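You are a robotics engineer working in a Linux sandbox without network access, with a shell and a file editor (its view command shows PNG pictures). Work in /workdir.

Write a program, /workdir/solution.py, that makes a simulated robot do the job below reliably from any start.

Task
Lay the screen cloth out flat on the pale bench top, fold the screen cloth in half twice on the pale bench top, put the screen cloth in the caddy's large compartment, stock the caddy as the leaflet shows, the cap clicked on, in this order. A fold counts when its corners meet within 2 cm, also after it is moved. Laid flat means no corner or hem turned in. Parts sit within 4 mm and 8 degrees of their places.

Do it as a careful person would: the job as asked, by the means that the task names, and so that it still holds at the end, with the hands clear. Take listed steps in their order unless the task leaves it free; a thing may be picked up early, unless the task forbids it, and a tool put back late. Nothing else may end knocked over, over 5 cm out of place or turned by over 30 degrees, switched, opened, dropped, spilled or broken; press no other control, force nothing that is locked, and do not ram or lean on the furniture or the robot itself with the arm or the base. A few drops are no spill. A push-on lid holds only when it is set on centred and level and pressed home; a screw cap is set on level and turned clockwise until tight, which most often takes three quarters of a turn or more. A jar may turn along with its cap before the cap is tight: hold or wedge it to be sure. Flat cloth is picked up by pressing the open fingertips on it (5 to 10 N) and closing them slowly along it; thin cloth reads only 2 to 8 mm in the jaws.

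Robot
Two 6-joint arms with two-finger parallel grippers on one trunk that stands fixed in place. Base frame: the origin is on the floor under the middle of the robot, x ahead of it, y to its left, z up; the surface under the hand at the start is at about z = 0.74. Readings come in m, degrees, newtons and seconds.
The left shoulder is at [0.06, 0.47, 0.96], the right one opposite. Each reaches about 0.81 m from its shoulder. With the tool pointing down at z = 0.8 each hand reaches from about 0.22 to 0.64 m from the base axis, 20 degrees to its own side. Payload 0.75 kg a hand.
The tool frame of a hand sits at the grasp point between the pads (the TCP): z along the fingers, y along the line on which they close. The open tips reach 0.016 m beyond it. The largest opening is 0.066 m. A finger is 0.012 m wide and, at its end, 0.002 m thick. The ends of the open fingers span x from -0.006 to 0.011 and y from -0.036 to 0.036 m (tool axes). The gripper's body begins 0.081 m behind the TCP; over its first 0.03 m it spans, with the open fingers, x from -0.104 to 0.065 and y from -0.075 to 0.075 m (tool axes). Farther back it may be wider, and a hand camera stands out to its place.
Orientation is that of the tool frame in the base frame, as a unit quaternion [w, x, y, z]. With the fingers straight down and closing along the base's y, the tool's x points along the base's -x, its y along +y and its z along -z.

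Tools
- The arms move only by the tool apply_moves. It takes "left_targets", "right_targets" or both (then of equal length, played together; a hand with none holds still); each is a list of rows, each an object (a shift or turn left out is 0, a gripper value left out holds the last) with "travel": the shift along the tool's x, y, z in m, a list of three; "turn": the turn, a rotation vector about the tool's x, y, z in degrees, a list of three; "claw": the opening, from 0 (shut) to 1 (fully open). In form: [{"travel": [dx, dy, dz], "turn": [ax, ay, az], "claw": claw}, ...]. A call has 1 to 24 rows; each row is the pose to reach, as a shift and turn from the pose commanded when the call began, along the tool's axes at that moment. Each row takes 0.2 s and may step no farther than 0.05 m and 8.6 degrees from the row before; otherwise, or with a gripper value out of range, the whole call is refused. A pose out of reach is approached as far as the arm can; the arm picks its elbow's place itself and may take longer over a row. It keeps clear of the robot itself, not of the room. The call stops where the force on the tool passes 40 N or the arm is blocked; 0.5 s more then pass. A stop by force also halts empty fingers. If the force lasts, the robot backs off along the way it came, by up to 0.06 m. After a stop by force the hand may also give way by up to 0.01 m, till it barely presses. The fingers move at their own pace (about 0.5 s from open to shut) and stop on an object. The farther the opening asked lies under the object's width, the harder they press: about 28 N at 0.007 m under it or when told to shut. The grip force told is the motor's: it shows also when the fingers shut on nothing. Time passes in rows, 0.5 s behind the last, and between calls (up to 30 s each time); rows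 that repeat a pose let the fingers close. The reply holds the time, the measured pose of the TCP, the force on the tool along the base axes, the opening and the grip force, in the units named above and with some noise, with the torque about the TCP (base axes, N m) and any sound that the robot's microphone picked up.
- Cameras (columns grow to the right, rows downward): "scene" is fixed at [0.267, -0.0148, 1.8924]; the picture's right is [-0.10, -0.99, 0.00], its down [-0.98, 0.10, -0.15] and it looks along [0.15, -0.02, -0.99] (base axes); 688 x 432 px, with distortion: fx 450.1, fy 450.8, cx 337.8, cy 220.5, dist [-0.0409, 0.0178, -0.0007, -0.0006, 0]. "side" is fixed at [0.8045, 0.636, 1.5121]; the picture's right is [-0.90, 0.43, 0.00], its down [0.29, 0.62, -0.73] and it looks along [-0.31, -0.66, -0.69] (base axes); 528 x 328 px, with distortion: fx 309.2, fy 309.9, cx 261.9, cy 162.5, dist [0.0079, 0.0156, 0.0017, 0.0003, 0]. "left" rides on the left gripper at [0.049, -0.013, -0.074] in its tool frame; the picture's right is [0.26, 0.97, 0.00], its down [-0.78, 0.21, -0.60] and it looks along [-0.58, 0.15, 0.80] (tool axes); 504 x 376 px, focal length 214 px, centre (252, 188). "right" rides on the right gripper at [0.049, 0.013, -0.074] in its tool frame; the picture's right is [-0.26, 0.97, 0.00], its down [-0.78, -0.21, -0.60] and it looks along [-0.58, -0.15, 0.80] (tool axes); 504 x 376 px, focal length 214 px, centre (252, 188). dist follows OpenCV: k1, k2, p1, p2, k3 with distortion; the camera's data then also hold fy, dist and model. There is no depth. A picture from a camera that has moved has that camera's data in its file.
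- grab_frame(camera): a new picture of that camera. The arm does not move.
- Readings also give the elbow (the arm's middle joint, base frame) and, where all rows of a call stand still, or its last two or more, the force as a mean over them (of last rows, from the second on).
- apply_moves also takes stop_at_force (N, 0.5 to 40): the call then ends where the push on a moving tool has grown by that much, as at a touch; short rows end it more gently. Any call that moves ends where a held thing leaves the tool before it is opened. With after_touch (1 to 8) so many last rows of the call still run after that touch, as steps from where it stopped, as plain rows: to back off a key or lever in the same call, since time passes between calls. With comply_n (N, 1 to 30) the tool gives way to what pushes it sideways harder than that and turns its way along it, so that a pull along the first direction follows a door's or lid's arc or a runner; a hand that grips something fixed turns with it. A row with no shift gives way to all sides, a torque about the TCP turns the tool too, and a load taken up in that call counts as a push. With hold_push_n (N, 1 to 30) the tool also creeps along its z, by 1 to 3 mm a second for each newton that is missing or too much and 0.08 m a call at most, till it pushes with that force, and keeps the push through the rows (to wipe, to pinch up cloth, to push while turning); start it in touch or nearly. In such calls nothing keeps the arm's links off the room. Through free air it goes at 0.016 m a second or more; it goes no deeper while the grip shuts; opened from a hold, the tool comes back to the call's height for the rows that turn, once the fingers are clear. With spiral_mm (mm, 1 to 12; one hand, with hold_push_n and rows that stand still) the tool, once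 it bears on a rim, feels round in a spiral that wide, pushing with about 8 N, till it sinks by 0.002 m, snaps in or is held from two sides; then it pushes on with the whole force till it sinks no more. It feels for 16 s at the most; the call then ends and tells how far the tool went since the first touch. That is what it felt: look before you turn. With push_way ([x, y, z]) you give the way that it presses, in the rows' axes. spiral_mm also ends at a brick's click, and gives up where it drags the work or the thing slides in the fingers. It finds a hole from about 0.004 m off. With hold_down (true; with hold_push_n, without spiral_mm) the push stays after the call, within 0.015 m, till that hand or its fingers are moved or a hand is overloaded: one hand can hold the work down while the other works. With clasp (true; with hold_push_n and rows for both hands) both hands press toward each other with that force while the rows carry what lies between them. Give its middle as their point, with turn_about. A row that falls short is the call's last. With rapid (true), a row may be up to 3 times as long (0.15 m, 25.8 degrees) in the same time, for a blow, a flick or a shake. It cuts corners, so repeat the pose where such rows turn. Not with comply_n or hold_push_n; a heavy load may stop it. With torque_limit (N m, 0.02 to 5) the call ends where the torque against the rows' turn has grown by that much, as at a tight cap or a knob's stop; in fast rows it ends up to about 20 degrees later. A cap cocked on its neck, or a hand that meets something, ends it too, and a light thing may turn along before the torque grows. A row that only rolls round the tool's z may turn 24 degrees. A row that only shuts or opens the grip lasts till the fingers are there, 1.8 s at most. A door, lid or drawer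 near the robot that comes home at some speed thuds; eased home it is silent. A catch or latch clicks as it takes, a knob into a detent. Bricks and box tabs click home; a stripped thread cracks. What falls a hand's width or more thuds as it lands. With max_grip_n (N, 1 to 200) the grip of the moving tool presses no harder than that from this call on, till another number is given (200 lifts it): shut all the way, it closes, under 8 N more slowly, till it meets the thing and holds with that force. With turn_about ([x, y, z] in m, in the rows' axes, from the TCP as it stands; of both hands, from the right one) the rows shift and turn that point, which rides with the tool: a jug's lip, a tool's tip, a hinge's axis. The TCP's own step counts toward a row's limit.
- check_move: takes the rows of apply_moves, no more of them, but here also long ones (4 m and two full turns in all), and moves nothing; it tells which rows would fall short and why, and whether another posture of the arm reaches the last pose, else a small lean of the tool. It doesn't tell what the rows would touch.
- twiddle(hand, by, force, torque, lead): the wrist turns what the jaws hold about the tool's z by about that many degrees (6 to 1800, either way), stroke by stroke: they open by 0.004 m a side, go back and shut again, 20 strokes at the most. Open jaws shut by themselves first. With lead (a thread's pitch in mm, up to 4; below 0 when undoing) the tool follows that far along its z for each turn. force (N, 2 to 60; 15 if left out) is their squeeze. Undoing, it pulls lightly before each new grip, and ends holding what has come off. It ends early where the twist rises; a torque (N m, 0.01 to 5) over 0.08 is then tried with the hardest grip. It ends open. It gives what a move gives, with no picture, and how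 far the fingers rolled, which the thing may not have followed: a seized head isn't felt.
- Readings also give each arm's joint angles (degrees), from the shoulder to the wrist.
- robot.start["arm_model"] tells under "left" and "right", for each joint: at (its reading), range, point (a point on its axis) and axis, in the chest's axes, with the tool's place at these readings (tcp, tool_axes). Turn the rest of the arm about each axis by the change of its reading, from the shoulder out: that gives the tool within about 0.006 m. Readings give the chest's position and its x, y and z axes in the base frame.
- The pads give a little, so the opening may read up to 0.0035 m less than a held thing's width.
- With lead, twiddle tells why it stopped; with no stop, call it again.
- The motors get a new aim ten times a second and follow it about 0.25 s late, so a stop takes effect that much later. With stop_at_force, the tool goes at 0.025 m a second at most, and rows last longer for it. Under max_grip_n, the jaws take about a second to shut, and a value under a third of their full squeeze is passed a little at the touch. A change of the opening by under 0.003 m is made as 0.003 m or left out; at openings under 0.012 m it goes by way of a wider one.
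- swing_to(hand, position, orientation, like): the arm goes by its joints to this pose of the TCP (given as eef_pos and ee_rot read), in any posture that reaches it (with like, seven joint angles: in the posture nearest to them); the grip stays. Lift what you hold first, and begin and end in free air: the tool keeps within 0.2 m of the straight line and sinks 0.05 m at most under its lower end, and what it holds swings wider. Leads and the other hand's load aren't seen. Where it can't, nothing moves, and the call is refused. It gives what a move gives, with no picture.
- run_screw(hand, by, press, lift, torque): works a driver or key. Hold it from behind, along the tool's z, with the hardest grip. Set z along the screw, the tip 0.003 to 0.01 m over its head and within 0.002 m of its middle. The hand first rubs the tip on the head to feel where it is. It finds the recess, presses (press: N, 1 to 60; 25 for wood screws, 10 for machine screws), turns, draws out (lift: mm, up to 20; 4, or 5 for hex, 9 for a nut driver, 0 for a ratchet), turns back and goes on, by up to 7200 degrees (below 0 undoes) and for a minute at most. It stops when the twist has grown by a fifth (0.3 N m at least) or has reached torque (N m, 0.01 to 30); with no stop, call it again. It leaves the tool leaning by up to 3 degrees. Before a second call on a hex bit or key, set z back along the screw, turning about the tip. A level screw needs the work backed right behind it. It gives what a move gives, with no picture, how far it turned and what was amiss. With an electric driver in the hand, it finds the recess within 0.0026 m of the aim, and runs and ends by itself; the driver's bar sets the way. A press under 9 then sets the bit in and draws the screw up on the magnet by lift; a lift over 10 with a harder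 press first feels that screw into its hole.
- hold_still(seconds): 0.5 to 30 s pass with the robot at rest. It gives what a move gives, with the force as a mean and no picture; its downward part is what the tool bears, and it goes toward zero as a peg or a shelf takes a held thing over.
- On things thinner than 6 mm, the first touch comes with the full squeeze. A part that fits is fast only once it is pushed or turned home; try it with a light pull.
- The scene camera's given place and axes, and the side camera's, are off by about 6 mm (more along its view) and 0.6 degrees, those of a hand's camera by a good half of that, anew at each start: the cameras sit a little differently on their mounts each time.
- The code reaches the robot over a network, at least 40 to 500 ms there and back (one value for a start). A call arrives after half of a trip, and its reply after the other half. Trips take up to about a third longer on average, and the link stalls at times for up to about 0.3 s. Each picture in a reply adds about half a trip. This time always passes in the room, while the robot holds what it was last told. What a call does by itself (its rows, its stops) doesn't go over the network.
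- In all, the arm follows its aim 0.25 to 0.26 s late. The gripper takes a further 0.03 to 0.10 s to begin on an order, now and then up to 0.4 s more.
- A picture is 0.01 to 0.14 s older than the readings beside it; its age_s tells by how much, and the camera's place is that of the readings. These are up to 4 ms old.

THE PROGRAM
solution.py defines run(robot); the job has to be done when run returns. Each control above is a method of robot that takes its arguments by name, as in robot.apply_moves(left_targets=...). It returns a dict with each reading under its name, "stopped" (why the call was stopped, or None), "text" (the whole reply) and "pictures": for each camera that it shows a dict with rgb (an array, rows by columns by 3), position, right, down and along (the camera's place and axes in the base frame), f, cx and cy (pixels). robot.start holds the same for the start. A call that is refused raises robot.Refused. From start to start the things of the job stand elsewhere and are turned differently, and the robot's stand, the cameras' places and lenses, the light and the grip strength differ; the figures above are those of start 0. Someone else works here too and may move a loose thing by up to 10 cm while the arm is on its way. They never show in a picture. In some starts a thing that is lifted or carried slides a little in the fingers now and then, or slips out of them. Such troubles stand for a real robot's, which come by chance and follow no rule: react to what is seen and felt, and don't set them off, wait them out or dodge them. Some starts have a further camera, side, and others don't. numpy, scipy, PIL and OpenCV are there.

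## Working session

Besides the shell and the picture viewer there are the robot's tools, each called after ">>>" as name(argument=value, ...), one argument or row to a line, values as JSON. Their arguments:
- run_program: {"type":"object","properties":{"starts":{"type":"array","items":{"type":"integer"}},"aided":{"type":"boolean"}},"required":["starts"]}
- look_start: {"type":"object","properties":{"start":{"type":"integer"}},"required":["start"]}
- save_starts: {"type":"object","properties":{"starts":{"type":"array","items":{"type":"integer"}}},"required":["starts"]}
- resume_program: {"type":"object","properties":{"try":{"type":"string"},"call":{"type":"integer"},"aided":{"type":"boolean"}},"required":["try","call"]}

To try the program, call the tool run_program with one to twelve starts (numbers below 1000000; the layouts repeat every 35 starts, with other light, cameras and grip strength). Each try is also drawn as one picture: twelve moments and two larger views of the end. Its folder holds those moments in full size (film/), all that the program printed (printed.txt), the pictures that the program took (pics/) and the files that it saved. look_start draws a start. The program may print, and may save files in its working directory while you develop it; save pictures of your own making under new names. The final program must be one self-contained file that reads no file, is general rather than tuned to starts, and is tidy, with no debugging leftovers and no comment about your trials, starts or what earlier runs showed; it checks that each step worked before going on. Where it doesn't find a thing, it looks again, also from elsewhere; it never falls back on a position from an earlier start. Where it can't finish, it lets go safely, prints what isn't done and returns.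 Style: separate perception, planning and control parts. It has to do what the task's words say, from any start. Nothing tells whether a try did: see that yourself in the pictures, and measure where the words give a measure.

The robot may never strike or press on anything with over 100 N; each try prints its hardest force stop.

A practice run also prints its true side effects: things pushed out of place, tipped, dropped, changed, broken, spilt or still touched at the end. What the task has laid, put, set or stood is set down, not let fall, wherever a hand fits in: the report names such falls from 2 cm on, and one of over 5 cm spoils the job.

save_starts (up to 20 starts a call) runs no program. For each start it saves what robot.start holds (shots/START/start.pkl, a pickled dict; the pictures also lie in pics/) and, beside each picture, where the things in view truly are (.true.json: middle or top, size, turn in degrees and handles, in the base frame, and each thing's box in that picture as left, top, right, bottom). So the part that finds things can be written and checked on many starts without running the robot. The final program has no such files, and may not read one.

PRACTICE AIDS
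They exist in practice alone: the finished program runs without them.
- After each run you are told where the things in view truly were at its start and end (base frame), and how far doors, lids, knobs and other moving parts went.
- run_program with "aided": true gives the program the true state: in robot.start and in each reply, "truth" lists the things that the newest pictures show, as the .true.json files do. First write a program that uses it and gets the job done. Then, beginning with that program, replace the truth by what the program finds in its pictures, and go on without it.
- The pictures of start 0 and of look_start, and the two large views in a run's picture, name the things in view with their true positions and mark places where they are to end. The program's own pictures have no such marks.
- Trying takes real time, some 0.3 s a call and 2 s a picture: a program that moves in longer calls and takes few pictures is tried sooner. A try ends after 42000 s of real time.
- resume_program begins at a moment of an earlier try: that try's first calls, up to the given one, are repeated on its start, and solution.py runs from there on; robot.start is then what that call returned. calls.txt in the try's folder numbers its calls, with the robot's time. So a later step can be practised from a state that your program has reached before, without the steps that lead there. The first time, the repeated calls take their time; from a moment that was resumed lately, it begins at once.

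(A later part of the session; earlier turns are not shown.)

```bash
cd /workdir; cat src/33_plan_cloth.py src/51_cloth_skills.py
```

```text
# ======================================================================================
# Planning: spreading the cloth
# ======================================================================================

TUNE = dict(inset=0.023, side=0.013, press=3.0, slack=0.002, deep=0.052, opening=0.045, dside=0.018, back=0.7, pull=0.02, extra=0.024)
CLOTH_DIAGONAL = 0.41
HEM_GAP = CLOTH_SIDE - 0.024      # between two pinches at the ends of a hem
TOWARDS = {180 + turn: (turn / 25) ** 2 for turn in range(-40, 41, 10)}
AWAY = {turn: (turn / 25) ** 2 for turn in range(-40, 41, 10)}


def tip_spot(cloth, tip, ridge, slack, inset=0.027):
    return Spot(cloth.points[tip] - inset * cloth.outward(tip), ridge, slack)


def hem_spots(cloth, tips):
    """Spots by two tips. At a square corner the pinch lies close to the side, clear of the hem between them."""
    ends = cloth.points[list(tips)]
    full = np.array([cloth.full_corner(tip) for tip in tips])
    ends = np.where(length(full - ends)[:, None] < 0.009, (full + ends) / 2, ends)
    along = unit(ends[1] - ends[0])
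    inward = np.array([-along[1], along[0]]) * np.sign(np.cross(np.r_[along, 0], np.r_[cloth.middle - ends[0], 0])[2])
    spots = []
    for tip, end, way in zip(tips, ends, (along, -along)):
        spot, square = tip_spot(cloth, tip, heading(along), 75), end + TUNE['side'] * way + TUNE['inset'] * inward
        spots.append(replace(spot, place=square) if cloth.depth(square)[0] > 0.009 else spot)
    return spots


def tip_doubt(cloth, tip):
    """What speaks against a tip of the outline being one of the cloth's corners."""
    near, far = cloth.angles(0.018)[tip], cloth.angles(0.045)[tip]
    return (max(near - 105, 0) / 18) ** 2 + (max(far - 100, 0) / 22) ** 2


def tip_pairs(cloth, last_held):
    """Pairs of tips with what speaks against them: the ends of a hem are best, opposite corners next."""
    pairs = []
    for tips in itertools.combinations(cloth.tips()[:8], 2):
        ends = cloth.points[list(tips)]
        span = length(ends[1] - ends[0])
        hem = ((span - 0.287) / (0.022 if span > 0.287 else 0.04)) ** 2 + min((cloth.bulge(*tips) / 0.025) ** 2, 2.5)
        diagonal = 3.5 + ((span - 0.4) / 0.07) ** 2 + 10 * (cloth.share > 0.62)
        held = (cdist(ends, last_held) < 0.06).any(1).sum()
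        pairs.append((min(hem, diagonal) + sum(tip_doubt(cloth, tip) for tip in tips) + (0, 0.5, 3)[held], tips))
    return sorted(pairs, key=lambda pair: pair[0])


def plan_two_hands(errors, bench, last_held):
    """The best two pinches for stretching the cloth; or None."""
    cloth, solids = bench.cloth, bench.solids()
    best = (7.0 if cloth.share < 0.62 else 14.0, None)
    for cost, tips in tip_pairs(cloth, last_held):
        for order in (tips, tips[::-1]) if cost < best[0] else ():
            for grips in itertools.islice(pinch_pairs(errors, hem_spots(cloth, order), solids), 6):
                total = cost + 0.3 * sum(grip.cost for grip in grips.values())
                if total < best[0] and paths_clear(raising_bar(errors, bench, grips)[0], solids):
                    best = total, grips
    log('pairs', [(round(float(c), 1), mm(cloth.points[t[0]]), mm(cloth.points[t[1]])) for c, t in tip_pairs(cloth, last_held)[:3]], 'best %.1f' % best[0])  #D
    return best[1]


def raising_bar(errors, bench, grips):
    """Paths that lift the cloth by two pinches and bring it before the robot, and the bar's key there."""
    key, twists = bar_between(grips, 0.035)
    top = np.array([bench.corner[0] / 2 + 0.31, bench.work_area().middle[1] / 2 + 0.05, BENCH_Z + 0.34, -90, key[4]])
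    halfway = np.r_[0.6 * key[:2] + 0.2 * (bench.cloth.middle + top[:2]), BENCH_Z + 0.2, key[3:]]
    return bar_paths(errors, [key, halfway, top], twists), top


def plan_bar_lay(errors, bench, key, twists, hang, ways, shape, ending=((0, 0.008),)):
    """Paths that take a cloth that hangs from two hands down to the bench, and their heading; None if there are none.
    The ending lists ways ahead and heights from the end of the trail on."""
    best = np.inf, None
    for cost, end, way in lay_sites(bench, SIDES, key[4], hang, ways, shape)[:30]:
        keys = trail_keys(end, way, hang, wrap(way, 180) - 90, key[4], last=ending[0][1])
        keys = np.array([*keys, *([*(end + ahead * direction(way)), BENCH_Z + height, *keys[0, 3:]] for ahead, height in ending[1:])])
        over = np.r_[keys[0, :2], max(keys[0, 2], min(key[2], keys[0, 2] + 0.03)), keys[0, 3:]]
        last = bar_paths(errors, keys[[-1, -1]], twists) if cost < best[0] else None
        cost += sum((path[-1].axes[2, 1] / 0.08) ** 2 for path in last.values()) if last else np.inf
        if cost < best[0] and paths_clear(paths := bar_paths(errors, [key, over, *keys], twists), bench.solids()):
            best = cost, (paths, way)
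            log('site', mm(end), way, 'hang', hang, 'cost %.1f' % cost)  #D
    return best[1]


def whole_hems(cloth, last_held):
    """The ends of the stretches of outline that look like whole hems, with what speaks against each; best first."""
    if cloth.share > 0.7:
        frame = cloth.frame()
        hems = [(frame[[k - 1, k]], 0.0) for k in range(4)]
    else:
        hems = [(cloth.points[list(tips)], 1 + sum(tip_doubt(cloth, tip) for tip in tips))
                for tips in itertools.combinations(cloth.tips()[:8], 2)]
    rated = []
    for ends, doubt in hems:
        doubt += ((length(ends[1] - ends[0]) - 0.29) / 0.015) ** 2 + ((np.minimum(cloth.depth(ends), 0) / 0.02) ** 2).sum()
        doubt += (abs(cloth.depth(np.linspace(*ends, 9)[2:-2])).max() / 0.012) ** 2
        rated.append((doubt + 1.0 * (cdist(ends, last_held) < 0.09).any(1).all(), ends))
    return sorted(rated, key=lambda hem: hem[0])


def deep_spots(cloth, ends, tries):
    """Spots by the two sides, so far inside a hem that a flap of cloth is left beyond the fingers."""
    along = unit(ends[1] - ends[0])
    inward = unit(cloth.middle - ends[0] - along * (along @ (cloth.middle - ends[0])))
    spots = []
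    for end, way in zip(ends, (along, -along)):
        places = end + (TUNE['deep'] + 0.003 * tries) * inward + np.arange(-0.02, 0.06, 0.002)[:, None] * way
        inside = np.min([cloth.depth(places + off * inward) for off in (-0.02, 0, 0.02)], axis=0) > TUNE['dside'] - 0.003 + 0.004 * tries
        spots += [Spot(place, heading(along), 15, TUNE['opening']) for place in places[inside][:1]]
    return spots


def plan_deep_hold(errors, bench, last_held, tries):
    """Pinches well inside a hem that lies out whole; or None."""
    best, solids = (5.0, None), bench.solids()
    for doubt, ends in whole_hems(bench.cloth, last_held):
        spots = deep_spots(bench.cloth, ends, tries) if doubt < best[0] else []
        for order in (spots, spots[::-1]) if len(spots) == 2 else ():
            for grips in itertools.islice(pinch_pairs(errors, order, solids), 6):
                cost = doubt + 0.5 * sum(grip.cost for grip in grips.values())
                if cost < best[0] and paths_clear(raising_bar(errors, bench, grips)[0], solids):
                    best = cost, grips
    log('hems', [(round(float(c), 1), mm(e.mean(0))) for c, e in whole_hems(bench.cloth, last_held)[:4]], 'best %.1f' % best[0])  #D
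    return best[1]


def presses_at(errors, bench, corner, shift):
    """The ways for shut fingers to press on the cloth by a corner and shift it, best first."""
    places = corner + np.arange(0.02, 0.1, 0.004)[:, None] * unit(bench.cloth.middle - corner)
    found, solids = [], bench.solids()
    for place in places[bench.cloth.depth(places) > 0.017][::3]:
        for turn in (0, -40, 40, -80, 80) if len(found) < 3 else ():
            yaw = heading(place - SHOULDER[errors.side][:2]) + turn
            tilt = max(level_tilt(errors.side, at_height(at, BENCH_Z - 0.005), yaw) for at in (place, place + shift))
            options = (Pinch(place, yaw, tilt + more, 0.0, ((tilt + more) / 30) ** 2 + (length(place - corner) / 0.04) ** 2 + (turn / 200) ** 2)
                       for more in (0, 15, -15))
            found += itertools.islice((press for press in options if press.possible(errors, solids)
                                       and replace(press, place=place + shift).possible(errors, solids)), 1)
    return sorted(found, key=lambda press: press.cost)


def plan_draw(errors, bench, options):
    """The best of some options (cost, two corners, their shifts), as presses and shifts for the hands; or None."""
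    best = np.inf, None
    for (cost, corners, shifts), order in itertools.product(sorted(options, key=lambda option: option[0]), (1, -1)):
        ways = [presses_at(errors[side], bench, corner, shift) if cost < best[0] else []
                for side, corner, shift in zip(SIDES, corners[::order], shifts[::order])]
        for pair in itertools.product(*ways):
            total, presses = cost + pair[0].cost + pair[1].cost, dict(zip(SIDES, pair))
            if total < best[0] and both_fit(errors, presses):
                best = total, (presses, dict(zip(SIDES, shifts[::order])))
    return best[1]


def plan_pull(errors, bench, corners):
    """How to pull the cloth taut between two opposite corners, drawing more on the one that has room."""
    way = max(CLOTH_DIAGONAL - length(corners[1] - corners[0]), 0) + TUNE['extra']
    options = [unit(corners - corners[::-1]) * way * np.array([[share], [1 - share]]) for share in (0.5, 0.35, 0.65, 0.15, 0.85)]
    return plan_draw(errors, bench, [(((np.maximum(0.035 - room_at(bench, corners + shifts), 0) / 0.008) ** 2).sum(), corners, shifts)
                                     for shifts in options])


def plan_slide(errors, bench):
    """How to draw a flat cloth by its leading hem to where it has more room; or None."""
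    frame, options = bench.cloth.frame(), []
    room = lambda shift: min(room_at(bench, bench.cloth.points + shift).min(), 0.015)
    for k, turn, way in itertools.product(range(4), (-45, 0, 45), (0.015, 0.03, 0.045)):
        corners = frame[[k - 1, k]]
        ahead = direction(heading(corners.mean(0) - bench.cloth.middle) + turn)
        if room(way * ahead) > room(0) + 0.005:
            options.append(((0.015 - room(way * ahead)) / 0.002 + abs(turn) / 45 + way / 0.03, corners, np.array([(way + 0.008) * ahead] * 2)))
    return plan_draw(errors, bench, options)


def sheet_shape(gap, hang, ahead=0.035):
    """The outline of a cloth that trails behind a bar: a triangle behind a long bar, else a rectangle."""
    half = gap / 2 + 0.012
    back = 0.03 if gap > 0.33 else half
    return [(ahead, half), (-hang, back), (-hang, -back), (ahead, -half)]


def plan_one_hand(errors, bench, last_held, tries):
    """A pinch at a tip, and a path that lets the cloth hang from it and lays it out as a strip; or None."""
    cloth, solids, options = bench.cloth, bench.solids(), []
    tips = cloth.tips(widest=170)
    for tip, side in itertools.product(tips[:8], SIDES):
        spot = tip_spot(cloth, tip, heading(cloth.outward(tip)) + 90, 90, 0.025 + 0.006 * min(tries, 3))
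        held_before = len(last_held) and length(last_held - spot.place).min() < 0.04
        merit = length(cloth.points[tip] - cloth.middle) / 0.05 - tip_doubt(cloth, tip) - 3 * held_before
        options += [(0.3 * grip.cost - merit, side, grip) for grip in pinches(errors[side], spot, solids)[:3]]
    hang = 0.385
    for _, side, grip in sorted(options, key=lambda option: option[0]):
        ways = {-MIRROR[side] * way: ((way - 70) / 25) ** 2 for way in range(30, 101, 10)}
        for _, end, way in lay_sites(bench, [side], 0, hang, ways, [(0.02, 0), (-0.25, 0.07), (-hang, 0), (-0.25, -0.07)])[:12]:
            top = at_height(cloth.middle, BENCH_Z + hang + 0.13)
            yaw = heading(end - SHOULDER[side][:2]) if abs(wrap(grip.yaw - heading(top - SHOULDER[side]))) < 100 else grip.yaw
            keys = trail_keys(end, way, hang, yaw, 0, last=0.012)
            rising = [grip.key(0.035), [*(grip.place + top[:2]) / 2, BENCH_Z + 0.17, grip.yaw, 0], [*top, yaw, 0],
                      [*(keys[0, :2] + top[:2]) / 2, top[2] - 0.02, yaw, 0]]
            paths = {side: hand_path(errors[side], filled_in([*rising, *keys]))}
            if paths_clear(paths, solids):
                log('strip', side, mm(grip.place), round(grip.yaw), grip.tilt, mm(end), way)  #D
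                return {side: grip}, paths
    return None


# ======================================================================================
# Control: pinching, stretching and laying the cloth
# ======================================================================================

CLOTH_HELD = 0.0009               # shut fingers read less than this when they are empty
LET_GO = 0.032                    # at a smaller opening the cloth clings to the fingers


def follow(rig, paths, **options):
    """Follow paths with hands that hold the cloth."""
    stopped = rig.play(paths, **options)["stopped"]
    if stopped or any(rig.arms[side].width < CLOTH_HELD for side in paths):
        raise Mishap(f"the cloth is not in the fingers, or the hand was stopped: {stopped}")


def resting_rows(pose, count):
    """Rows that all but stand still, so that the fingers move at the rows' pace."""
    return [pose.shifted(UP * 0.0002 * (row % 2)) for row in range(count)]


def bear_down(rig, sides, force):
    """Let the hands creep down till they press on the bench with that force."""
    return rig.play({side: [rig.arms[side].goal] * 5 for side in sides}, hold_push_n=force)


def lift_off(rig, sides, height=0.035):
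    """Lift the hands from the bench; having crept, they need their commanded poses made known again."""
    goals = {side: rig.arms[side].goal.shifted(UP * height) for side in sides}
    rig.play({side: straight(rig.arms[side].goal, goal.shifted(-UP * 0.01), count=3) for side, goal in goals.items()})
    for side, goal in goals.items():
        rig.swing(side, goal)


def come_down(rig, grips):
    """Bring the hands over the places of some pinches, and down till they all but touch."""
    rig.travel({side: grip.hovering(rig.arms[side].errors) for side, grip in grips.items()}, openings={side: grip.opening for side, grip in grips.items()})
    stopped = rig.glide({side: grip.above(0.018) for side, grip in grips.items()}, 0.2, max_grip_n=200)["stopped"]
    if stopped or any(length(rig.arms[side].pose.tip - rig.arms[side].goal.tip) > 0.012 for side in grips):
        raise Mishap("a hand met something on its way to the cloth")
    rig.play({side: [grip.above(height) for height in (0.012, 0.007, 0.003, 0.001)] for side, grip in grips.items()})


def pinch(rig, grips, force=6.0, rows=8):
    """Press the open fingertips on the cloth, close them slowly, and lift a little."""
    come_down(rig, grips)
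    bear_down(rig, grips, force)
    log('pressed', {side: rig.arms[side].force.round().tolist() for side in grips})  #D
    rig.play({side: resting_rows(rig.arms[side].goal, rows + 3) for side in grips},
             {side: np.linspace(grip.opening, 0, rows + 1)[1:] for side, grip in grips.items()})
    log('pinched', {side: (mm(grip.place), round(grip.yaw), grip.tilt, rig.arms[side].width, mm(rig.arms[side].pose.tip - grip.above(0).tip), round(float(rig.arms[side].force[2]))) for side, grip in grips.items()})  #D
    lift_off(rig, grips)
    if any(rig.arms[side].width < CLOTH_HELD for side in grips):
        raise Mishap("the fingers have not caught the cloth")


def stretch(rig, key, twists):
    """Draw the hands apart till the cloth between them is taut; give the bar's key then."""
    gap = lambda: length(rig.arms["left"].pose.tip - rig.arms["right"].pose.tip)
    while key[4] < 0.42:
        wider = key + [0, 0, 0, 0, 0.014]
        paths = bar_paths(rig.errors, [key, wider], twists)
        if paths is None:
            break
        follow(rig, paths)
        key = wider
        if key[4] - gap() > 0.006:
            break
    log('taut', mm(gap()), mm(key[4]), [rig.arms[side].width for side in SIDES])  #D
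    return np.r_[key[:4], gap() - TUNE['slack']]


def iron_out(rig, ahead, opening, pull):
    """Press the fingers on the bench and open them, so that they draw their ridge out of the cloth; then pull it taut."""
    widths = np.r_[[0.0] * 4, np.linspace(0, opening, 9)[1:], [opening] * 9]
    ways = np.r_[0, widths[:12] / 2, opening / 2 + np.linspace(0, pull, 9)[1:]]
    rig.play({side: [arm.goal.shifted(np.r_[way * ahead, 0]) for way in ways] for side, arm in rig.arms.items()},
             {side: widths for side in SIDES}, hold_push_n=TUNE['press'])
    log('ironed', {s: (a.width, mm(a.pose.tip - a.goal.tip), a.force.round().tolist()) for s, a in rig.arms.items()})  #D


def draw_along(rig, presses, shifts):
    """Press on the cloth at two places and shift them: apart, to take out the pleats between, or both the same way."""
    come_down(rig, presses)
    rig.play({side: [arm.goal] * 4 + straight(arm.goal, arm.goal.shifted(np.r_[shifts[side], 0]), count=12)
              for side, arm in rig.arms.items()}, hold_push_n=TUNE['press'])
    log('pulled', {s: (mm(presses[s].place), presses[s].tilt, mm(shifts[s]), mm(a.pose.tip - a.goal.tip)) for s, a in rig.arms.items()})  #D
    lift_off(rig, SIDES)


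def release(rig, sides):
    """Let go of the cloth and lift the hands clear of it; give the places where they were."""
    places = np.array([rig.arms[side].pose.tip[:2] for side in sides])
    if any(rig.arms[side].opening < LET_GO for side in sides):
        rig.grip({side: LET_GO for side in sides}, rows=2)
    rig.glide({side: rig.arms[side].goal.shifted(UP * 0.05) for side in sides}, speed=0.12)
    return places


def put_down_anyhow(rig, bench):
    """After a mishap, lower whatever of the cloth is still held on to the bench and let go."""
    for side in SIDES:
        if not rig.arms[side].in_step:
            rig.resume(side)
    held = [side for side in SIDES if rig.arms[side].opening < 0.01 and rig.arms[side].width > CLOTH_HELD]
    if len(held) == 1 and rig.arms[held[0]].pose.tip[2] > SAFE_Z:
        arm = rig.arms[held[0]]
        rig.stow(*(side for side in SIDES if side not in held))
        place = bench.work_area().middle + [-0.05, 0.05 - 0.06 * MIRROR[arm.side]]
        yaw = heading(place - SHOULDER[arm.side][:2])
        rig.travel({arm.side: reaching(arm.errors, at_height(place, arm.pose.tip[2]), yaw)})
        rig.move(arm.side, reaching(arm.errors, at_height(place, BENCH_Z + 0.05), yaw))
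    elif held:
        rig.glide({side: rig.arms[side].goal.shifted(UP * min(BENCH_Z + 0.05 - rig.arms[side].goal.tip[2], 0)) for side in held})
    rig.grip({side: 0.05 for side in SIDES}, rows=2)
```

```bash
cd /workdir; cat src/50_control.py src/60_setup.py
```

```text
# ======================================================================================
# Control: soft arms that follow true poses
# ======================================================================================

ROW_TIME, ROWS_PER_CALL = 0.2, 24
ROW_SHIFT, ROW_TURN = 0.048, 8.2


def quaternion(axes):
    x, y, z, w = Rotation.from_matrix(axes).as_quat()
    return [float(w), float(x), float(y), float(z)]


def eased(count):
    """Shares of a way after each of count rows, with a soft start and stop."""
    t = np.arange(1, count + 1) / count
    return t - 0.6 * np.sin(2 * np.pi * t) / (2 * np.pi)


def rows_needed(start, goal, speed):
    turn = np.degrees(length(turn_vector(start.axes.T @ goal.axes)))
    return int(np.ceil(1.6 * max(length(goal.place - start.place) / (speed * ROW_TIME), turn / 7.0, 0.6)))


def straight(start, goal, speed=0.15, count=None):
    """Poses that take the fingertips along a straight line."""
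    turn = turn_vector(start.axes.T @ goal.axes)
    return [Pose.with_tip(start.tip + t * (goal.tip - start.tip), start.axes @ turn_matrix(t * turn))
            for t in eased(count or rows_needed(start, goal, speed))]


def around(side, start, goal, speed=0.2):
    """Poses that take the hand round its shoulder, never twisting the wrist past its stop."""
    def coordinates(pose):
        reach = pose.place - SHOULDER[side]
        axes = rot_z(-heading(reach)) @ pose.axes
        axis = np.cross(-UP, axes[:, 2])
        lean = unit(axis) * np.arctan2(length(axis), -axes[2, 2])
        twist = heading((turn_matrix(-lean) @ axes @ FINGERS_DOWN)[:, 0])
        return np.r_[heading(reach), length(reach[:2]), reach[2], twist, lean]

    def pose_at(c):
        return Pose(SHOULDER[side] + at_height(c[1] * direction(c[0]), c[2]),
                    rot_z(c[0]) @ turn_matrix(c[4:]) @ rot_z(c[3]) @ FINGERS_DOWN)

    first, change = coordinates(start), coordinates(goal) - coordinates(start)
    fine = [pose_at(first + t * change) for t in np.linspace(0, 1, 9)]
    count = int(np.ceil(sum(rows_needed(a, b, speed) - 0.5 for a, b in zip(fine, fine[1:]))))
    return [pose_at(first + t * change) for t in eased(count)]


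class Arm:
    """One arm: its errors, where it was told to be, and where the motors say it is."""

    def __init__(self, side):
        self.side, self.errors = side, ArmErrors(side)
        self.joints = self.command = self.aim = None
        self.way, self.trim = np.ones(6), np.zeros(6)
        self.width = self.opening = FULL_OPENING
        self.force, self.in_step = np.zeros(3), False

    def update(self, reply):
        w, x, y, z = reply[self.side + "_ee_rot"]
        read = Pose(np.array(reply[self.side + "_eef_pos"]), Rotation.from_quat([x, y, z, w]).as_matrix())
        self.joints, self.width = inverse(self.side, read), reply[self.side + "_gripper_width"]
        self.force = np.array(reply.get(self.side + "_mean force", reply[self.side + "_contact_force"]))

    @property
    def pose(self):
        return self.errors.true_pose(self.joints)

    @property
    def goal(self):
        return self.errors.true_pose(self.aim)

    def lag(self):
        """By how much each joint stays off its command, from weight and from friction."""
        shoulder, elbow, wrist = gravity_levers(self.aim)
        sag = np.array([0, 3.0 * shoulder, 1.6 * elbow, 0, 1.2 * wrist, 0])
        friction = np.array([0.13, 0.17 + 1.7 * shoulder, 0.45, 0.08, 0.2, 0.18])
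        return sag - friction * self.way + self.trim

    def command_for(self, pose):
        """Take aim at a true pose and give the pose to command for it."""
        aim = self.errors.motor_angles(pose)
        self.way = np.clip(self.way + (aim - self.aim) / 0.08, -1, 1)
        self.aim = aim
        return forward(self.side, aim - self.lag())

    def lost_command(self):
        """After a stop, the commanded pose is the measured one."""
        self.aim, self.way, self.in_step = self.joints.copy(), np.zeros(6), False
        self.command = forward(self.side, self.aim)


class Rig:
    """The robot: moves in true poses, and pictures with true camera poses."""

    def __init__(self, robot):
        self.robot, self.arms = robot, {side: Arm(side) for side in SIDES}
        self.scene_pose, self.reply, self.heard = None, None, ""
        self.take(robot.start)
        for arm in self.arms.values():
            arm.lost_command()

    def take(self, reply):
        self.reply, self.heard = reply, self.heard + str(reply.get("heard") or "")
        for arm in self.arms.values():
            arm.update(reply)
        return reply

    @property
    def errors(self):
        return {side: arm.errors for side, arm in self.arms.items()}

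    def swing(self, side, pose):
        """Go to a pose through free air; this also makes the commanded pose known exactly."""
        arm = self.arms[side]
        arm.trim, arm.in_step = np.zeros(6), True
        arm.command = arm.command_for(pose)
        reply = self.take(self.robot.swing_to(hand=side, position=arm.command.place.tolist(),
                                              orientation=quaternion(arm.command.axes)))
        if reply["stopped"]:
            arm.lost_command()

    def play(self, paths, openings=None, **options):
        """Follow a list of true poses with each hand named; openings gives widths, one or one a row."""
        openings = openings or {}
        count = max([len(path) for path in paths.values()] + [np.size(widths) for widths in openings.values()])
        padded = lambda items: list(items) + [items[-1]] * (count - len(items))
        sides = [side for side in SIDES if side in paths or side in openings]
        commands = {side: [self.arms[side].command_for(pose) for pose in padded(paths[side])] if side in paths
                    else [self.arms[side].command] * count for side in sides}
        widths = {side: padded(np.atleast_1d(openings[side])) for side in openings}
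        steps, last = [], {side: self.arms[side].command for side in sides}
        for i in range(count):
            pieces = max(self.pieces(last[side], commands[side][i]) for side in sides)
            for k in range(1, pieces + 1):
                steps.append({side: (self.between(last[side], commands[side][i], k / pieces),
                                     widths[side][i] if side in widths else None) for side in sides})
            last = {side: commands[side][i] for side in sides}
        size = int(np.ceil(len(steps) / np.ceil(len(steps) / ROWS_PER_CALL)))
        for first in range(0, len(steps), size):
            chunk = steps[first:first + size]
            rows = {side + "_targets": [self.row(self.arms[side], *step[side]) for step in chunk] for side in sides}
            reply = self.take(self.robot.apply_moves(**rows, **options))
            for side in sides:
                self.arms[side].command, width = chunk[-1][side]
                if width is not None:
                    self.arms[side].opening = width
                if reply["stopped"]:
                    self.arms[side].lost_command()
            if reply["stopped"]:
                break
        return reply

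    @staticmethod
    def pieces(start, goal):
        turn = np.degrees(length(turn_vector(start.axes.T @ goal.axes)))
        return int(max(length(goal.place - start.place) / ROW_SHIFT, turn / ROW_TURN)) + 1

    @staticmethod
    def between(start, goal, share):
        return Pose(start.place + share * (goal.place - start.place),
                    start.axes @ turn_matrix(share * turn_vector(start.axes.T @ goal.axes)))

    @staticmethod
    def row(arm, pose, width):
        row = {"travel": arm.command.local(pose.place).tolist(),
               "turn": np.degrees(turn_vector(arm.command.axes.T @ pose.axes)).tolist()}
        if width is not None:
            row["claw"] = float(np.clip(width / FULL_OPENING, 0, 1))
        return row

    def move(self, side, *poses, speed=0.15, opening=None, **options):
        """Go straight through the poses, one after the other."""
        stations = [self.arms[side].goal, *poses]
        path = [pose for a, b in zip(stations, stations[1:]) for pose in straight(a, b, speed)]
        return self.play({side: path}, None if opening is None else {side: opening}, **options)

    def glide(self, goals, speed=0.15, openings=None, **options):
        """Take each hand named straight to its goal, all in the same time."""
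        count = max(rows_needed(self.arms[side].goal, goal, speed) for side, goal in goals.items())
        return self.play({side: straight(self.arms[side].goal, goal, count=count) for side, goal in goals.items()},
                         openings, **options)

    def travel(self, goals, speed=0.25, openings=None):
        """Take each hand named round its shoulder to its goal, clear of the other arm."""
        paths = transit({side: arm.goal for side, arm in self.arms.items()}, goals, speed)
        if paths is None:
            for side in SIDES:
                self.play({side: around(side, self.arms[side].goal, stowed(side), speed)})
            paths = transit({side: arm.goal for side, arm in self.arms.items()}, goals, speed)
        if paths is None:
            raise Mishap("the arms are in each other's way")
        return self.play(paths, openings)

    def resume(self, side):
        """After a stop or a move that fell short, make the commanded pose known again."""
        self.swing(side, self.arms[side].pose.shifted(UP * 0.01))

    def withdraw(self, side):
        """Draw the hand back along its fingers to a safe height."""
        arm = self.arms[side]
        if arm.pose.tip[2] < SAFE_Z - 0.018:
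            self.move(side, drawn_back(arm.goal))
        if not arm.in_step or length(arm.pose.tip - arm.goal.tip) > 0.006:
            self.resume(side)
            if arm.pose.tip[2] < SAFE_Z - 0.018:
                self.move(side, drawn_back(arm.goal))

    def stow(self, *sides):
        for side in sides:
            self.withdraw(side)
        away = [side for side in sides if length(self.arms[side].goal.place - stowed(side).place) > 0.02]
        if away:
            self.travel({side: stowed(side) for side in away}, speed=0.3)

    def fetch(self, side, pose, opening):
        """Bring one empty hand to a pose in free air, with the other out of the way."""
        self.stow(*(other for other in SIDES if other != side))
        self.withdraw(side)
        self.travel({side: pose}, openings={side: opening})
        self.withdraw(side)

    def settle(self, side, tolerance=0.001, tries=3):
        """In free air, trim the command until the hand is at its goal."""
        arm = self.arms[side]
        for _ in range(tries):
            if length(arm.pose.tip - arm.goal.tip) < tolerance:
                break
            error = arm.aim - arm.joints
            turned = (error * arm.way < 0) & (abs(error) > 0.1)
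            arm.trim -= np.where(turned, 0.0, error * (abs(error) > 0.03))
            arm.way = np.where(turned, np.sign(error), arm.way)
            self.play({side: [arm.goal] * 2})

    def ease_down(self, side, pose):
        """Come down to a pose in free air by small steps, trimming the command after each."""
        arm = self.arms[side]
        for height in (0.007, 0.0035, 0.0):
            self.play({side: straight(arm.goal, pose.shifted(UP * height), speed=0.04) + [pose.shifted(UP * height)]})
            arm.trim -= np.clip(0.8 * (arm.aim - arm.joints), -0.4, 0.4)

    def grip(self, openings, rows=3, **options):
        """Take the fingers of each hand named to a width, evenly over some rows."""
        widths = {side: np.linspace(self.arms[side].width, width, rows + 1)[1:] for side, width in openings.items()}
        return self.play({}, widths, **options)

    def look(self, camera, frames=1):
        pictures = [self.robot.grab_frame(camera=camera)["pictures"][camera] for _ in range(frames)]
        view = View({**pictures[-1], "rgb": np.mean([picture["rgb"] for picture in pictures], axis=0, dtype=np.float32)})
        if camera in SIDES:
            axes = view.pose.axes @ CAMERA_AXES[camera].T
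            view.joints = inverse(camera, Pose(view.pose.place - axes @ CAMERA_PLACE[camera], axes))
            arm = self.arms[camera]
            view.pose, view.hidden = arm.errors.camera_pose(view.joints), finger_mask(view, arm.errors.camera_on_hand(), arm.width)
        elif self.scene_pose is not None:
            view.pose = self.scene_pose
        return view


# ======================================================================================
# The job: getting ready
# ======================================================================================

SURVEY_POSES = {        # azimuth, reach, height, lean, twist
    "left": [(58, 0.42, 0.97, 0, -20), (48, 0.54, 0.95, 0, 30), (45, 0.62, 0.94, 25, -30), (35, 0.48, 0.94, -10, -60),
             (20, 0.42, 0.94, 0, 60), (25, 0.32, 0.95, 10, 0), (60, 0.56, 0.94, 20, -70), (38, 0.46, 0.98, -15, 70)],
    "right": [(50, 0.40, 0.97, 0, -20), (48, 0.54, 0.95, 0, 30), (45, 0.62, 0.94, 25, -30), (28, 0.52, 0.92, -10, -50),
              (10, 0.50, 0.92, 0, 60), (25, 0.32, 0.92, 10, 0), (30, 0.56, 0.90, 15, -70), (35, 0.44, 0.96, -15, 70)]}


def get_ready(rig):
    """Clear the scene camera's view and calibrate the cameras and arms on the bench top."""
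    for side in SIDES:
        here = rig.arms[side].pose
        rig.swing(side, Pose(at_height(here.place, max(here.place[2], 1.0)), hand_axes(0)))
    rig.travel({side: stowed(side) for side in SIDES}, openings={side: FULL_OPENING for side in SIDES})
    scene, views = rig.look("scene", 3), {side: [] for side in SIDES}
    given = scene.pose
    for attempt in range(2):
        for side in SIDES:
            for azimuth, reach, z, lean, twist in SURVEY_POSES[side]:
                rig.travel({side: polar_pose(side, azimuth - 6 * attempt, reach - 0.04 * attempt, z, lean, twist)})
                views[side].append(rig.look(side))
            rig.travel({side: stowed(side)})
        scene.pose, errors = given, {side: ArmErrors(side) for side in SIDES}
        misfit = calibrate(scene, views, errors)
        if misfit < 6:
            rig.scene_pose = scene.pose
            for side in SIDES:
                rig.arms[side].errors = errors[side]
            return scene
    raise Trouble("the cameras could not be calibrated on the bench top")
```

```bash
cd /workdir; cat src/63_cloth_jobs.py src/62_part_jobs.py; cat dev/dbg.py dev/t3.py dev/e19.py
```

```text
# ======================================================================================
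# The job: the cloth
# ======================================================================================

def hang_up(rig, bench, grips):
    """Lift the cloth by two pinches and pull it taut. Give the bar's key, the hands' twists and the ways to lay it down:
    it has to trail on the side of the hands on which it lay, or else the hem between them would be turned in."""
    paths, key = raising_bar(rig.errors, bench, grips)
    start, twists = bar_between(grips)
    beyond = (bench.cloth.middle - start[:2]) @ direction(start[3] + 90)
    pinch(rig, grips)
    follow(rig, paths)
    key = stretch(rig, key, twists)
    clog('hang')  #D
    return key, twists, TOWARDS if key[4] < 0.33 and beyond > 0 else AWAY


def lay_down(rig, lay):
    if lay is None:
        raise Mishap("there is no way to lay the cloth down")
    follow(rig, lay[0])
    return direction(lay[1])


def stretch_and_lay(rig, bench, grips):
    """Hang the cloth up by two tips and lay it down; give the places where it was let go."""
    key, twists, ways = hang_up(rig, bench, grips)
    hang = 0.26 if abs(key[4] - HEM_GAP) < 0.03 else 0.21 if key[4] > 0.33 else 0.29
    lay_down(rig, plan_bar_lay(rig.errors, bench, key, twists, hang, ways, sheet_shape(key[4], hang)))
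    log('DID shallow', 'towards' if ways is TOWARDS else 'away', 'gap %.0f' % (1000 * key[4]))  #D
    return release(rig, SIDES)


def lay_smoothly(rig, bench, grips, last_held):
    """Hang the cloth up by two pinches well inside a hem, and lay it down so that the flap beyond them falls outwards."""
    hidden = np.clip(CLOTH_SIDE * (1 - bench.cloth.share), 0, 0.05)
    held_before = (cdist([grip.place for grip in grips.values()], last_held) < 0.09).any(1).all()
    flap, hang = TUNE['deep'] - TUNE['opening'] / 2 + (0.6 if held_before else 0.15) * hidden, CLOTH_SIDE - TUNE['deep'] - TUNE['opening'] / 2
    key, twists, ways = hang_up(rig, bench, grips)
    back, shape = TUNE['back'] * flap, sheet_shape(key[4], hang, flap + TUNE['opening'] + TUNE['pull'])
    ending = [(0, flap + 0.017), (0, flap + 0.008), (-back, 0.008), (-back, 0.002)]
    ahead = lay_down(rig, plan_bar_lay(rig.errors, bench, key, twists, hang, ways, shape, ending))
    iron_out(rig, ahead, TUNE['opening'], back + TUNE['pull'])
    log('DID deep', 'towards' if ways is TOWARDS else 'away', 'gap %.0f flap %.0f' % (1000 * key[4], 1000 * flap))  #D
    lift_off(rig, SIDES)
    return np.array([arm.pose.tip[:2] for arm in rig.arms.values()])


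def hang_and_lay(rig, grips, paths):
    pinch(rig, grips)
    follow(rig, paths)
    log('DID strip')  #D
    return release(rig, list(grips))


def pull_out_pleats(rig, bench):
    """Pull the cloth taut along its diagonals, in turn, as long as that spreads it."""
    last, shares = None, [0.0, 0.0, bench.cloth.share]
    while max(shares[-2:]) > max(shares[:-2]) + 0.015 and bench.cloth.share > 0.5 and not lies_flat(bench.cloth):
        frame = bench.cloth.frame()
        rate = (lambda ends: length(ends[1] - ends[0])) if last is None else (lambda ends: abs(unit(ends[1] - ends[0]) @ last))
        corners = min((frame[::2], frame[1::2]), key=rate)
        last, pull = unit(corners[1] - corners[0]), plan_pull(rig.errors, bench, corners)
        if pull:
            draw_along(rig, *pull)
            log('DID pull')  #D
            look_at_cloth(rig, bench)
        else: log('no pull')  #D
        shares.append(bench.cloth.share)


def slide_clear(rig, bench):
    """Draw a cloth that is all but flat off the bench's edge and off the things beside it."""
    for _ in range(2):
        if bench.cloth.share > 0.9 and not lies_clear(bench) and (slide := plan_slide(rig.errors, bench)):
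            draw_along(rig, *slide)
            log('DID slide')  #D
            look_at_cloth(rig, bench)


def lies_clear(bench):
    return room_at(bench, bench.cloth.points).min() > 0.001


def look_at_cloth(rig, bench):
    scene = clear_room(rig, bench)
    if bench.cloth is None:
        raise Trouble("the cloth cannot be seen")
    csnap(scene, bench, 'f%d' % next(SNAPS))  #D
    return bench.cloth


def spread_once(rig, bench, last_held, tries):
    """Lift the cloth and lay it down again, in the best way that it offers; give the places where it was let go."""
    if grips := plan_deep_hold(rig.errors, bench, last_held, tries):
        last_held = lay_smoothly(rig, bench, grips, last_held)
        look_at_cloth(rig, bench)
        pull_out_pleats(rig, bench)
        slide_clear(rig, bench)
        return last_held
    if grips := plan_two_hands(rig.errors, bench, last_held):
        last_held = stretch_and_lay(rig, bench, grips)
    elif plan := plan_one_hand(rig.errors, bench, last_held, tries):
        last_held = hang_and_lay(rig, *plan)
    else:
        raise Trouble("no hand can get at the cloth")
    look_at_cloth(rig, bench)
    return last_held


def lay_flat(rig, bench, attempts=14):
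    """Work on the cloth till it lies flat."""
    last_held, mishaps = np.zeros((0, 2)), 0
    look_at_cloth(rig, bench)
    for _ in range(attempts):
        if lies_flat(bench.cloth) and lies_clear(bench):
            return
        try:
            last_held, mishaps = spread_once(rig, bench, last_held, mishaps), 0
        except Mishap as mishap:
            log('MISHAP', mishap)  #D
            mishaps += 1
            put_down_anyhow(rig, bench)
            look_at_cloth(rig, bench)
    if not lies_flat(bench.cloth):
        raise Trouble("the cloth could not be laid out flat")


# ======================================================================================
# The job: clearing room and stocking the caddy
# ======================================================================================

SEARCH_POSES = [("left", 5, 0.33), ("left", 5, 0.5), ("left", 35, 0.5), ("left", 45, 0.34),
                ("right", 55, 0.4), ("right", 35, 0.5), ("right", 5, 0.42), ("right", -15, 0.3)]


def survey(rig, bench):
    """Look at the whole bench with the arms out of the way."""
    rig.stow(*SIDES)
    scene = rig.look("scene", 2)
    bench.update(scene)
    return scene


def locate(rig, bench, part):
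    """Where a part is; if that is not known, look for it from above and then with the hands' cameras."""
    if part not in bench.loose:
        survey(rig, bench)
    for side, azimuth, reach in SEARCH_POSES:
        if part not in bench.loose:
            rig.fetch(side, polar_pose(side, azimuth, reach, 0.97), FULL_OPENING)
            bench.update_from_hand(rig.look(side), part)
    if part not in bench.loose:
        raise Trouble(f"the {part.name} cannot be found")
    return bench.loose[part]


def handle(rig, bench, part, plan, finish):
    """Take a part and finish with it as told. After a mishap, stand it somewhere if it is still held."""
    handler = Handler(rig, bench, part, plan)
    try:
        handler.take()
        finish(handler)
        return True
    except Mishap as mishap:
        log('MISHAP', mishap)  #D
        bench.failed[part].append(plan)
        rescue(handler)
        return False


def rescue(handler):
    """Stand a held part on a free spot close by; failing that, lower it where it is."""
    errors, part = handler.arm.errors, handler.part
    try:
        if handler.held and handler.view:
            here = handler.held.carried(handler.grip, handler.arm.goal).foot
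            handler.go_to(handler.arm.goal.shifted(UP * max(OVER_CADDY_Z - here[2], 0.035 * (part is CAP))))
            for spot in free_spots(handler.bench, part, [], lambda spots: length(spots - here[:2])):
                for _, yaw in grasps(errors, spot, handler.plan.lean, narrow_opening(part), handler.bench.solids()):
                    handler.plan = replace(handler.plan, put_yaw=yaw)
                    if can_turn(errors, handler.arm.goal, handler.pose_for(at_height(spot.foot, CARRY_Z))):
                        return handler.set_down(spot.foot)
    except Mishap as mishap:
        log('MISHAP in rescue', mishap)  #D
    try:
        if handler.held:
            handler.lower(handler.arm.pose.tip[2] - BENCH_Z)
    except Mishap:
        pass
    handler.let_go()


def shift_part(rig, bench, part, keep_out, cost):
    """Bring a part to the cheapest free spot that a hand can reach; False if there is no way."""
    plan = plan_shift(rig.errors, bench, locate(rig, bench, part), keep_out, cost)
    if plan:
        handle(rig, bench, part, plan, Handler.stand_up if plan.goal.standing else Handler.lay_down)
    return plan is not None


def make_way(rig, bench, part, keep_out):
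    """Move the nearest neighbour of a part that no hand can get at."""
    here = bench.loose[part].middle[:2]
    apart = {other: length(sighting.middle[:2] - here) for other, sighting in bench.loose.items() if other is not part}
    return any(shift_part(rig, bench, other, keep_out + [Solid(here, 0, radius=0.17)], lambda spots: length(spots - here))
               for other in sorted(apart, key=lambda other: (other is BRUSH, apart[other])) if apart[other] < 0.16)


def clear_room(rig, bench):
    """Stand the parts aside that are in the way of the work on the cloth; give the last picture of the bench."""
    left_out = []
    for _ in range(12):
        scene = survey(rig, bench)
        in_way = [part for part in bench.in_the_way() if part not in left_out]
        if not in_way:
            break
        part = max(in_way, key=lambda part: bench.loose[part].middle[1])
        here, keep_out = bench.loose[part].middle[:2], [bench.work_area(0.09)]
        no_nearer = [Solid(here - [0, 1], 0, half=(1, 1.05))]
        if not (shift_part(rig, bench, part, keep_out, lambda spots: length(spots - here) - spots[:, 1])
                or shift_part(rig, bench, part, no_nearer, lambda spots: length(spots - SHOULDER["left"][:2]))):
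            left_out.append(part)
    return scene


def stock_part(rig, bench, part):
    """Put one part in its place, by way of the middle of the bench if the right hand cannot reach it."""
    relay = lambda spots: length(spots - [bench.corner[0] + 0.14, -0.06])
    for _ in range(12):
        survey(rig, bench)
        sighting, rig.heard = locate(rig, bench, part), ""
        plan = sighting.standing and plan_transfer(rig.errors["right"], bench, sighting, [bench.seat(part)], bench.failed[part])
        if plan and plan.cost < 8:
            if handle(rig, bench, part, plan, Handler.put_on_bottle if part is CAP else Handler.seat):
                seen = bench.in_seat(rig.look("right"), part)
                if seen:
                    bench.seated.append(part)
                    return click_cap(rig, seen) if part is CAP else None
        elif not shift_part(rig, bench, part, [], relay) and not make_way(rig, bench, part, []):
            raise Trouble(f"no hand can get at the {part.name}")
    raise Trouble(f"the {part.name} could not be put in its place")


def click_cap(rig, cap):
    if "snap" not in rig.heard and not any(press_cap(rig, cap.at(CAP.height)) for _ in range(3)):
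        raise Trouble("the cap does not click on")
import pickle, time, os, traceback
from PIL import Image
np.set_printoptions(precision=4, suppress=True, linewidth=250)
T0=time.time(); NP=[0]; RIG=[None]; TRUTH={}
def mm(a): return np.round(1000*np.asarray(a,float),1).tolist()
def log(*a):
    r=RIG[0]
    with open('log.txt','a') as f: print('[%d t%.0f]'%(r.robot.n,r.reply['t']) if r else '',*a,file=f)
def thing(rig,name): return TRUTH.get(name)
def true_part(rig,part):
    t=TRUTH.get(part.name)
    return 'TRUE(%s foot %.1f tilt %s%s)'%(mm(t['centre'][:2]),1000*t['foot_top_z'][0],t['tilt'],'' if t['n']==rig.robot.n else ' old') if t else 'TRUE?'
def shot(view,tag,pieces=(),k=1):
    im=np.ascontiguousarray(np.clip(view.rgb,0,255).astype(np.uint8))
    for P,c in pieces: cv2.polylines(im,[cv2.convexHull((view.project(P).clip(-2000,2000)*16).astype(np.int32))],True,(255,0,255),1,cv2.LINE_AA,4)
    Image.fromarray(im).save('s%03d_%s.jpg'%(RIG[0].robot.n,tag),quality=92)
def pack(v): return dict(rgb=np.clip(v.rgb+0.5,0,255).astype(np.uint8),place=v.pose.place,axes=v.pose.axes,focal=v.focal,centre=v.centre,dist=v.distortion,hidden=v.hidden)
def state(rig):
    return dict(scene=(rig.scene_pose.place,rig.scene_pose.axes),arms={s:dict(e=a.errors.values,cmd=(a.command.place,a.command.axes),aim=a.aim,way=a.way,trim=a.trim,opening=a.opening) for s,a in rig.arms.items()})
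def load_state(rig,name):
    d=pickle.load(open(name,'rb')); rig.scene_pose=Pose(*d['scene'])
    for s,a in rig.arms.items():
        v=d['arms'][s]; a.errors.values=v['e']; a.command=Pose(*v['cmd']); a.aim=v['aim']; a.way=v['way']; a.trim=v['trim']; a.opening=v['opening']; a.in_step=True
    rig.robot.n=d['n']; return d
class Counted:
    def __init__(s,robot,base=0): s._r=robot; s.n=base; s.start=robot.start; s.Refused=robot.Refused; s.note(robot.start)
    def note(s,r):
        for t in r.get('truth') or []: TRUTH[t['name']]={**t,'n':s.n}
    def __getattr__(s,k):
        f=getattr(s._r,k)
        def g(**kw):
            r=f(**kw); s.n+=1; s.note(r); L=r['text'].split('\n'); i=[j for j,l in enumerate(L) if l.startswith('chest axes')]
            note=[l for l in L[i[0]+1:] if not l.startswith('stops so far')] if i else []
            if note or r.get('stopped'): log('NOTE',k,' | '.join(note)[:400],'STOPPED',r.get('stopped'),{a:b for a,b in r.items() if 'sound' in a or 'hear' in a})
            return r
        return g
def begin(robot,path=None):
    rig=RIG[0]=Rig(Counted(robot))
    if path: rig.extra=load_state(rig,'/workdir/runs/'+path)
    return rig
def checkpoint(rig,name,**extra):
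    rig.take(rig.robot.hold_still(seconds=0.5))
    pickle.dump({**state(rig),'n':rig.robot.n,**extra},open(name+'.pkl','wb')); log('CHECKPOINT',name,'real %.0f'%(time.time()-T0))
def top_view(view,marks=(),lo=(0.2,-0.6),hi=(0.75,0.5),cell=0.0015,outline=None):
    g=Grid(np.array(lo),np.array(hi),cell); im=np.clip(cv2.remap(view.rgb.astype(np.float32),g.pixels(view),None,cv2.INTER_CUBIC),0,255).astype(np.uint8)
    if outline is not None: cv2.polylines(im,[(g.index(outline.points)[:,::-1]*16).astype(np.int32)],True,(0,0,255),1,cv2.LINE_AA,4)
    for k,m in enumerate(marks):
        p=tuple(int(v) for v in g.index(np.array(m))[::-1]); cv2.circle(im,p,3,(255,0,0),1); cv2.putText(im,str(k),(p[0]+4,p[1]-4),0,.4,(255,0,0),1)
    return im
def top(rig,tag,view=None,extra=(),**kw):
    view=view or rig.look('scene'); c=TRUTH.get('screen cloth') or {}
    Image.fromarray(top_view(view,list(c.get('own_corners',[]))+list(extra),**kw)).save('s%03d_%s_top.jpg'%(rig.robot.n,tag),quality=92)
    return view
def keep(view,tag,h=None):
    rig=RIG[0]; d=dict(view=pack(view),truth={k:v for k,v in TRUTH.items()},n=rig.robot.n)
    if h is not None:
        hand=h.arm.pose; g=h.held.carried(h.grip,hand)
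        d.update(part=h.part.name,side=h.side,hand=(hand.place,hand.axes),guess=(g.foot,g.axis),width=h.arm.width,seated=[p.name for p in h.bench.seated],caddy=(h.bench.caddy.middle,h.bench.caddy.yaw))
    pickle.dump(d,open('k%03d_%s.pkl'%(rig.robot.n,tag),'wb'))
def tc():
    t=TRUTH.get('screen cloth'); return np.array(t['own_corners'])
def clog(tag):
    t=TRUTH.get('screen cloth')
    if t: C=tc(); log(tag,'corners',np.round(C*1000).astype(int).tolist(),'gaps',np.round(1000*length(C[:,None]-C[None])[np.triu_indices(4,1)]).astype(int).tolist(),'open',t['lies_open'],'top',t['top_z'],'' if t['n']==RIG[0].robot.n else 'old')
def csnap(scene,bench,tag,extra=()):
    rig=RIG[0]; o=bench.cloth; clog(tag)
    if o is None: return
    l,b=o.sides(); log(tag,'area %.3f'%(o.area/CLOTH_SIDE**2),'sides',mm(l),'bulge',mm(b),'miss',mm(-o.depth(o.full_corners())),'FLAT' if lies_flat(o) else '')
    top(rig,tag,scene,lo=bench.place(-0.02,1.04),hi=bench.place(0.46,0.08),cell=0.0016)
    pickle.dump(dict(view=pack(scene),outline=o.points,truth=dict(TRUTH),held=np.array(extra),corner=bench.corner,tray=(bench.tray.middle,bench.tray.yaw),caddy=(bench.caddy.middle,bench.caddy.yaw)),open('c%03d_%s.pkl'%(rig.robot.n,tag),'wb'))
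FILM=[]
def film(rig,tag):
    for c in FILM: shot(rig.look(c),tag+'_'+c[0])
def rejoin(robot,path,n):
    rig=begin(robot,path); rig.robot.n=n
    for s in SIDES: rig.arms[s].lost_command(); rig.arms[s].opening=rig.arms[s].width; rig.resume(s)
    return rig
SNAPS=itertools.count()
def run(robot):
    rig=begin(robot); bench=Bench(get_ready(rig)); checkpoint(rig,'ready')
    try:
        lay_flat(rig,bench); checkpoint(rig,'flat')
    except Exception: log(traceback.format_exc()); checkpoint(rig,'end')
def run(robot):
    rig=begin(robot,'022_start0/half.pkl'); o=see_cloth(rig.look('scene'))
    m,L,Wd,a=frame(o); u=direction(a-90); O=m-u*Wd/2; h=a-90; s='left'
    po=P(O+0.022*u,0.74,hand_axes(h,30))
    rig.travel({s:po.shifted(0.12*UP)},openings={s:0.05}); rig.move(s,po.shifted(0.03*UP)); shut(rig,s,po,0.05,0.001,rows=10,h=0.03); report(rig,'shut')
    go=lambda keys: rig.play({s:[P(r[:2],r[2],leaning(s,r[:2],r[3],0)@rot_y(r[4])) for r in filled_in(keys)]})
    x,y=po.tip[:2]; print(np.abs(leaning(s,O,h,0)@rot_y(30)-po.axes).max(),np.abs(leaning(s,O,h,0)@rot_y(-30)-po.axes).max())
    k=30 if np.abs(leaning(s,O,h,0)@rot_y(30)-po.axes).max()<0.01 else -30
    go([(x,y,0.74,h,k),(x,y-0.01,0.80,h,k),(x,y-0.03,0.88,h,k/2),(x-0.05,y-0.03,0.96,h,0),(0.29,y-0.03,0.96,h,0)]); rig.take(rig.robot.hold_still(seconds=0.5)); report(rig,'hang')
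    v=View(rig.robot.grab_frame(camera='side')['pictures']['side']); c=v.project(np.array([0.29,y-0.03,0.86])).astype(int)
    Image.fromarray(cv2.resize(v.rgb[max(0,c[1]-50):c[1]+50,max(0,c[0]-60):c[0]+60],None,fx=4,fy=4,interpolation=cv2.INTER_CUBIC)).save('s00_hang.png'); NP[0]+=1; snap(rig,'hang',['left'])
    checkpoint(rig,'hang',y=y,h=h,k=k)
    z=0.96-(corners(rig)[:,2].min()-0.741); print('touch at',z)
    go([(0.29,y-0.03,0.96,h,0),(0.30,y-0.03,z+0.008,h,0),(0.36,y-0.03,z-0.012,h,0),(0.51,y-0.01,0.77,h,k*0.6),(0.53,y-0.01,0.757,h,k*0.7)]); report(rig,'laid'); snap(rig,'laid',['left'])
    rig.grip({s:0.03},rows=1); home(rig,[s]); zoom(rig,'q'); report(rig,'q'); checkpoint(rig,'q')
```

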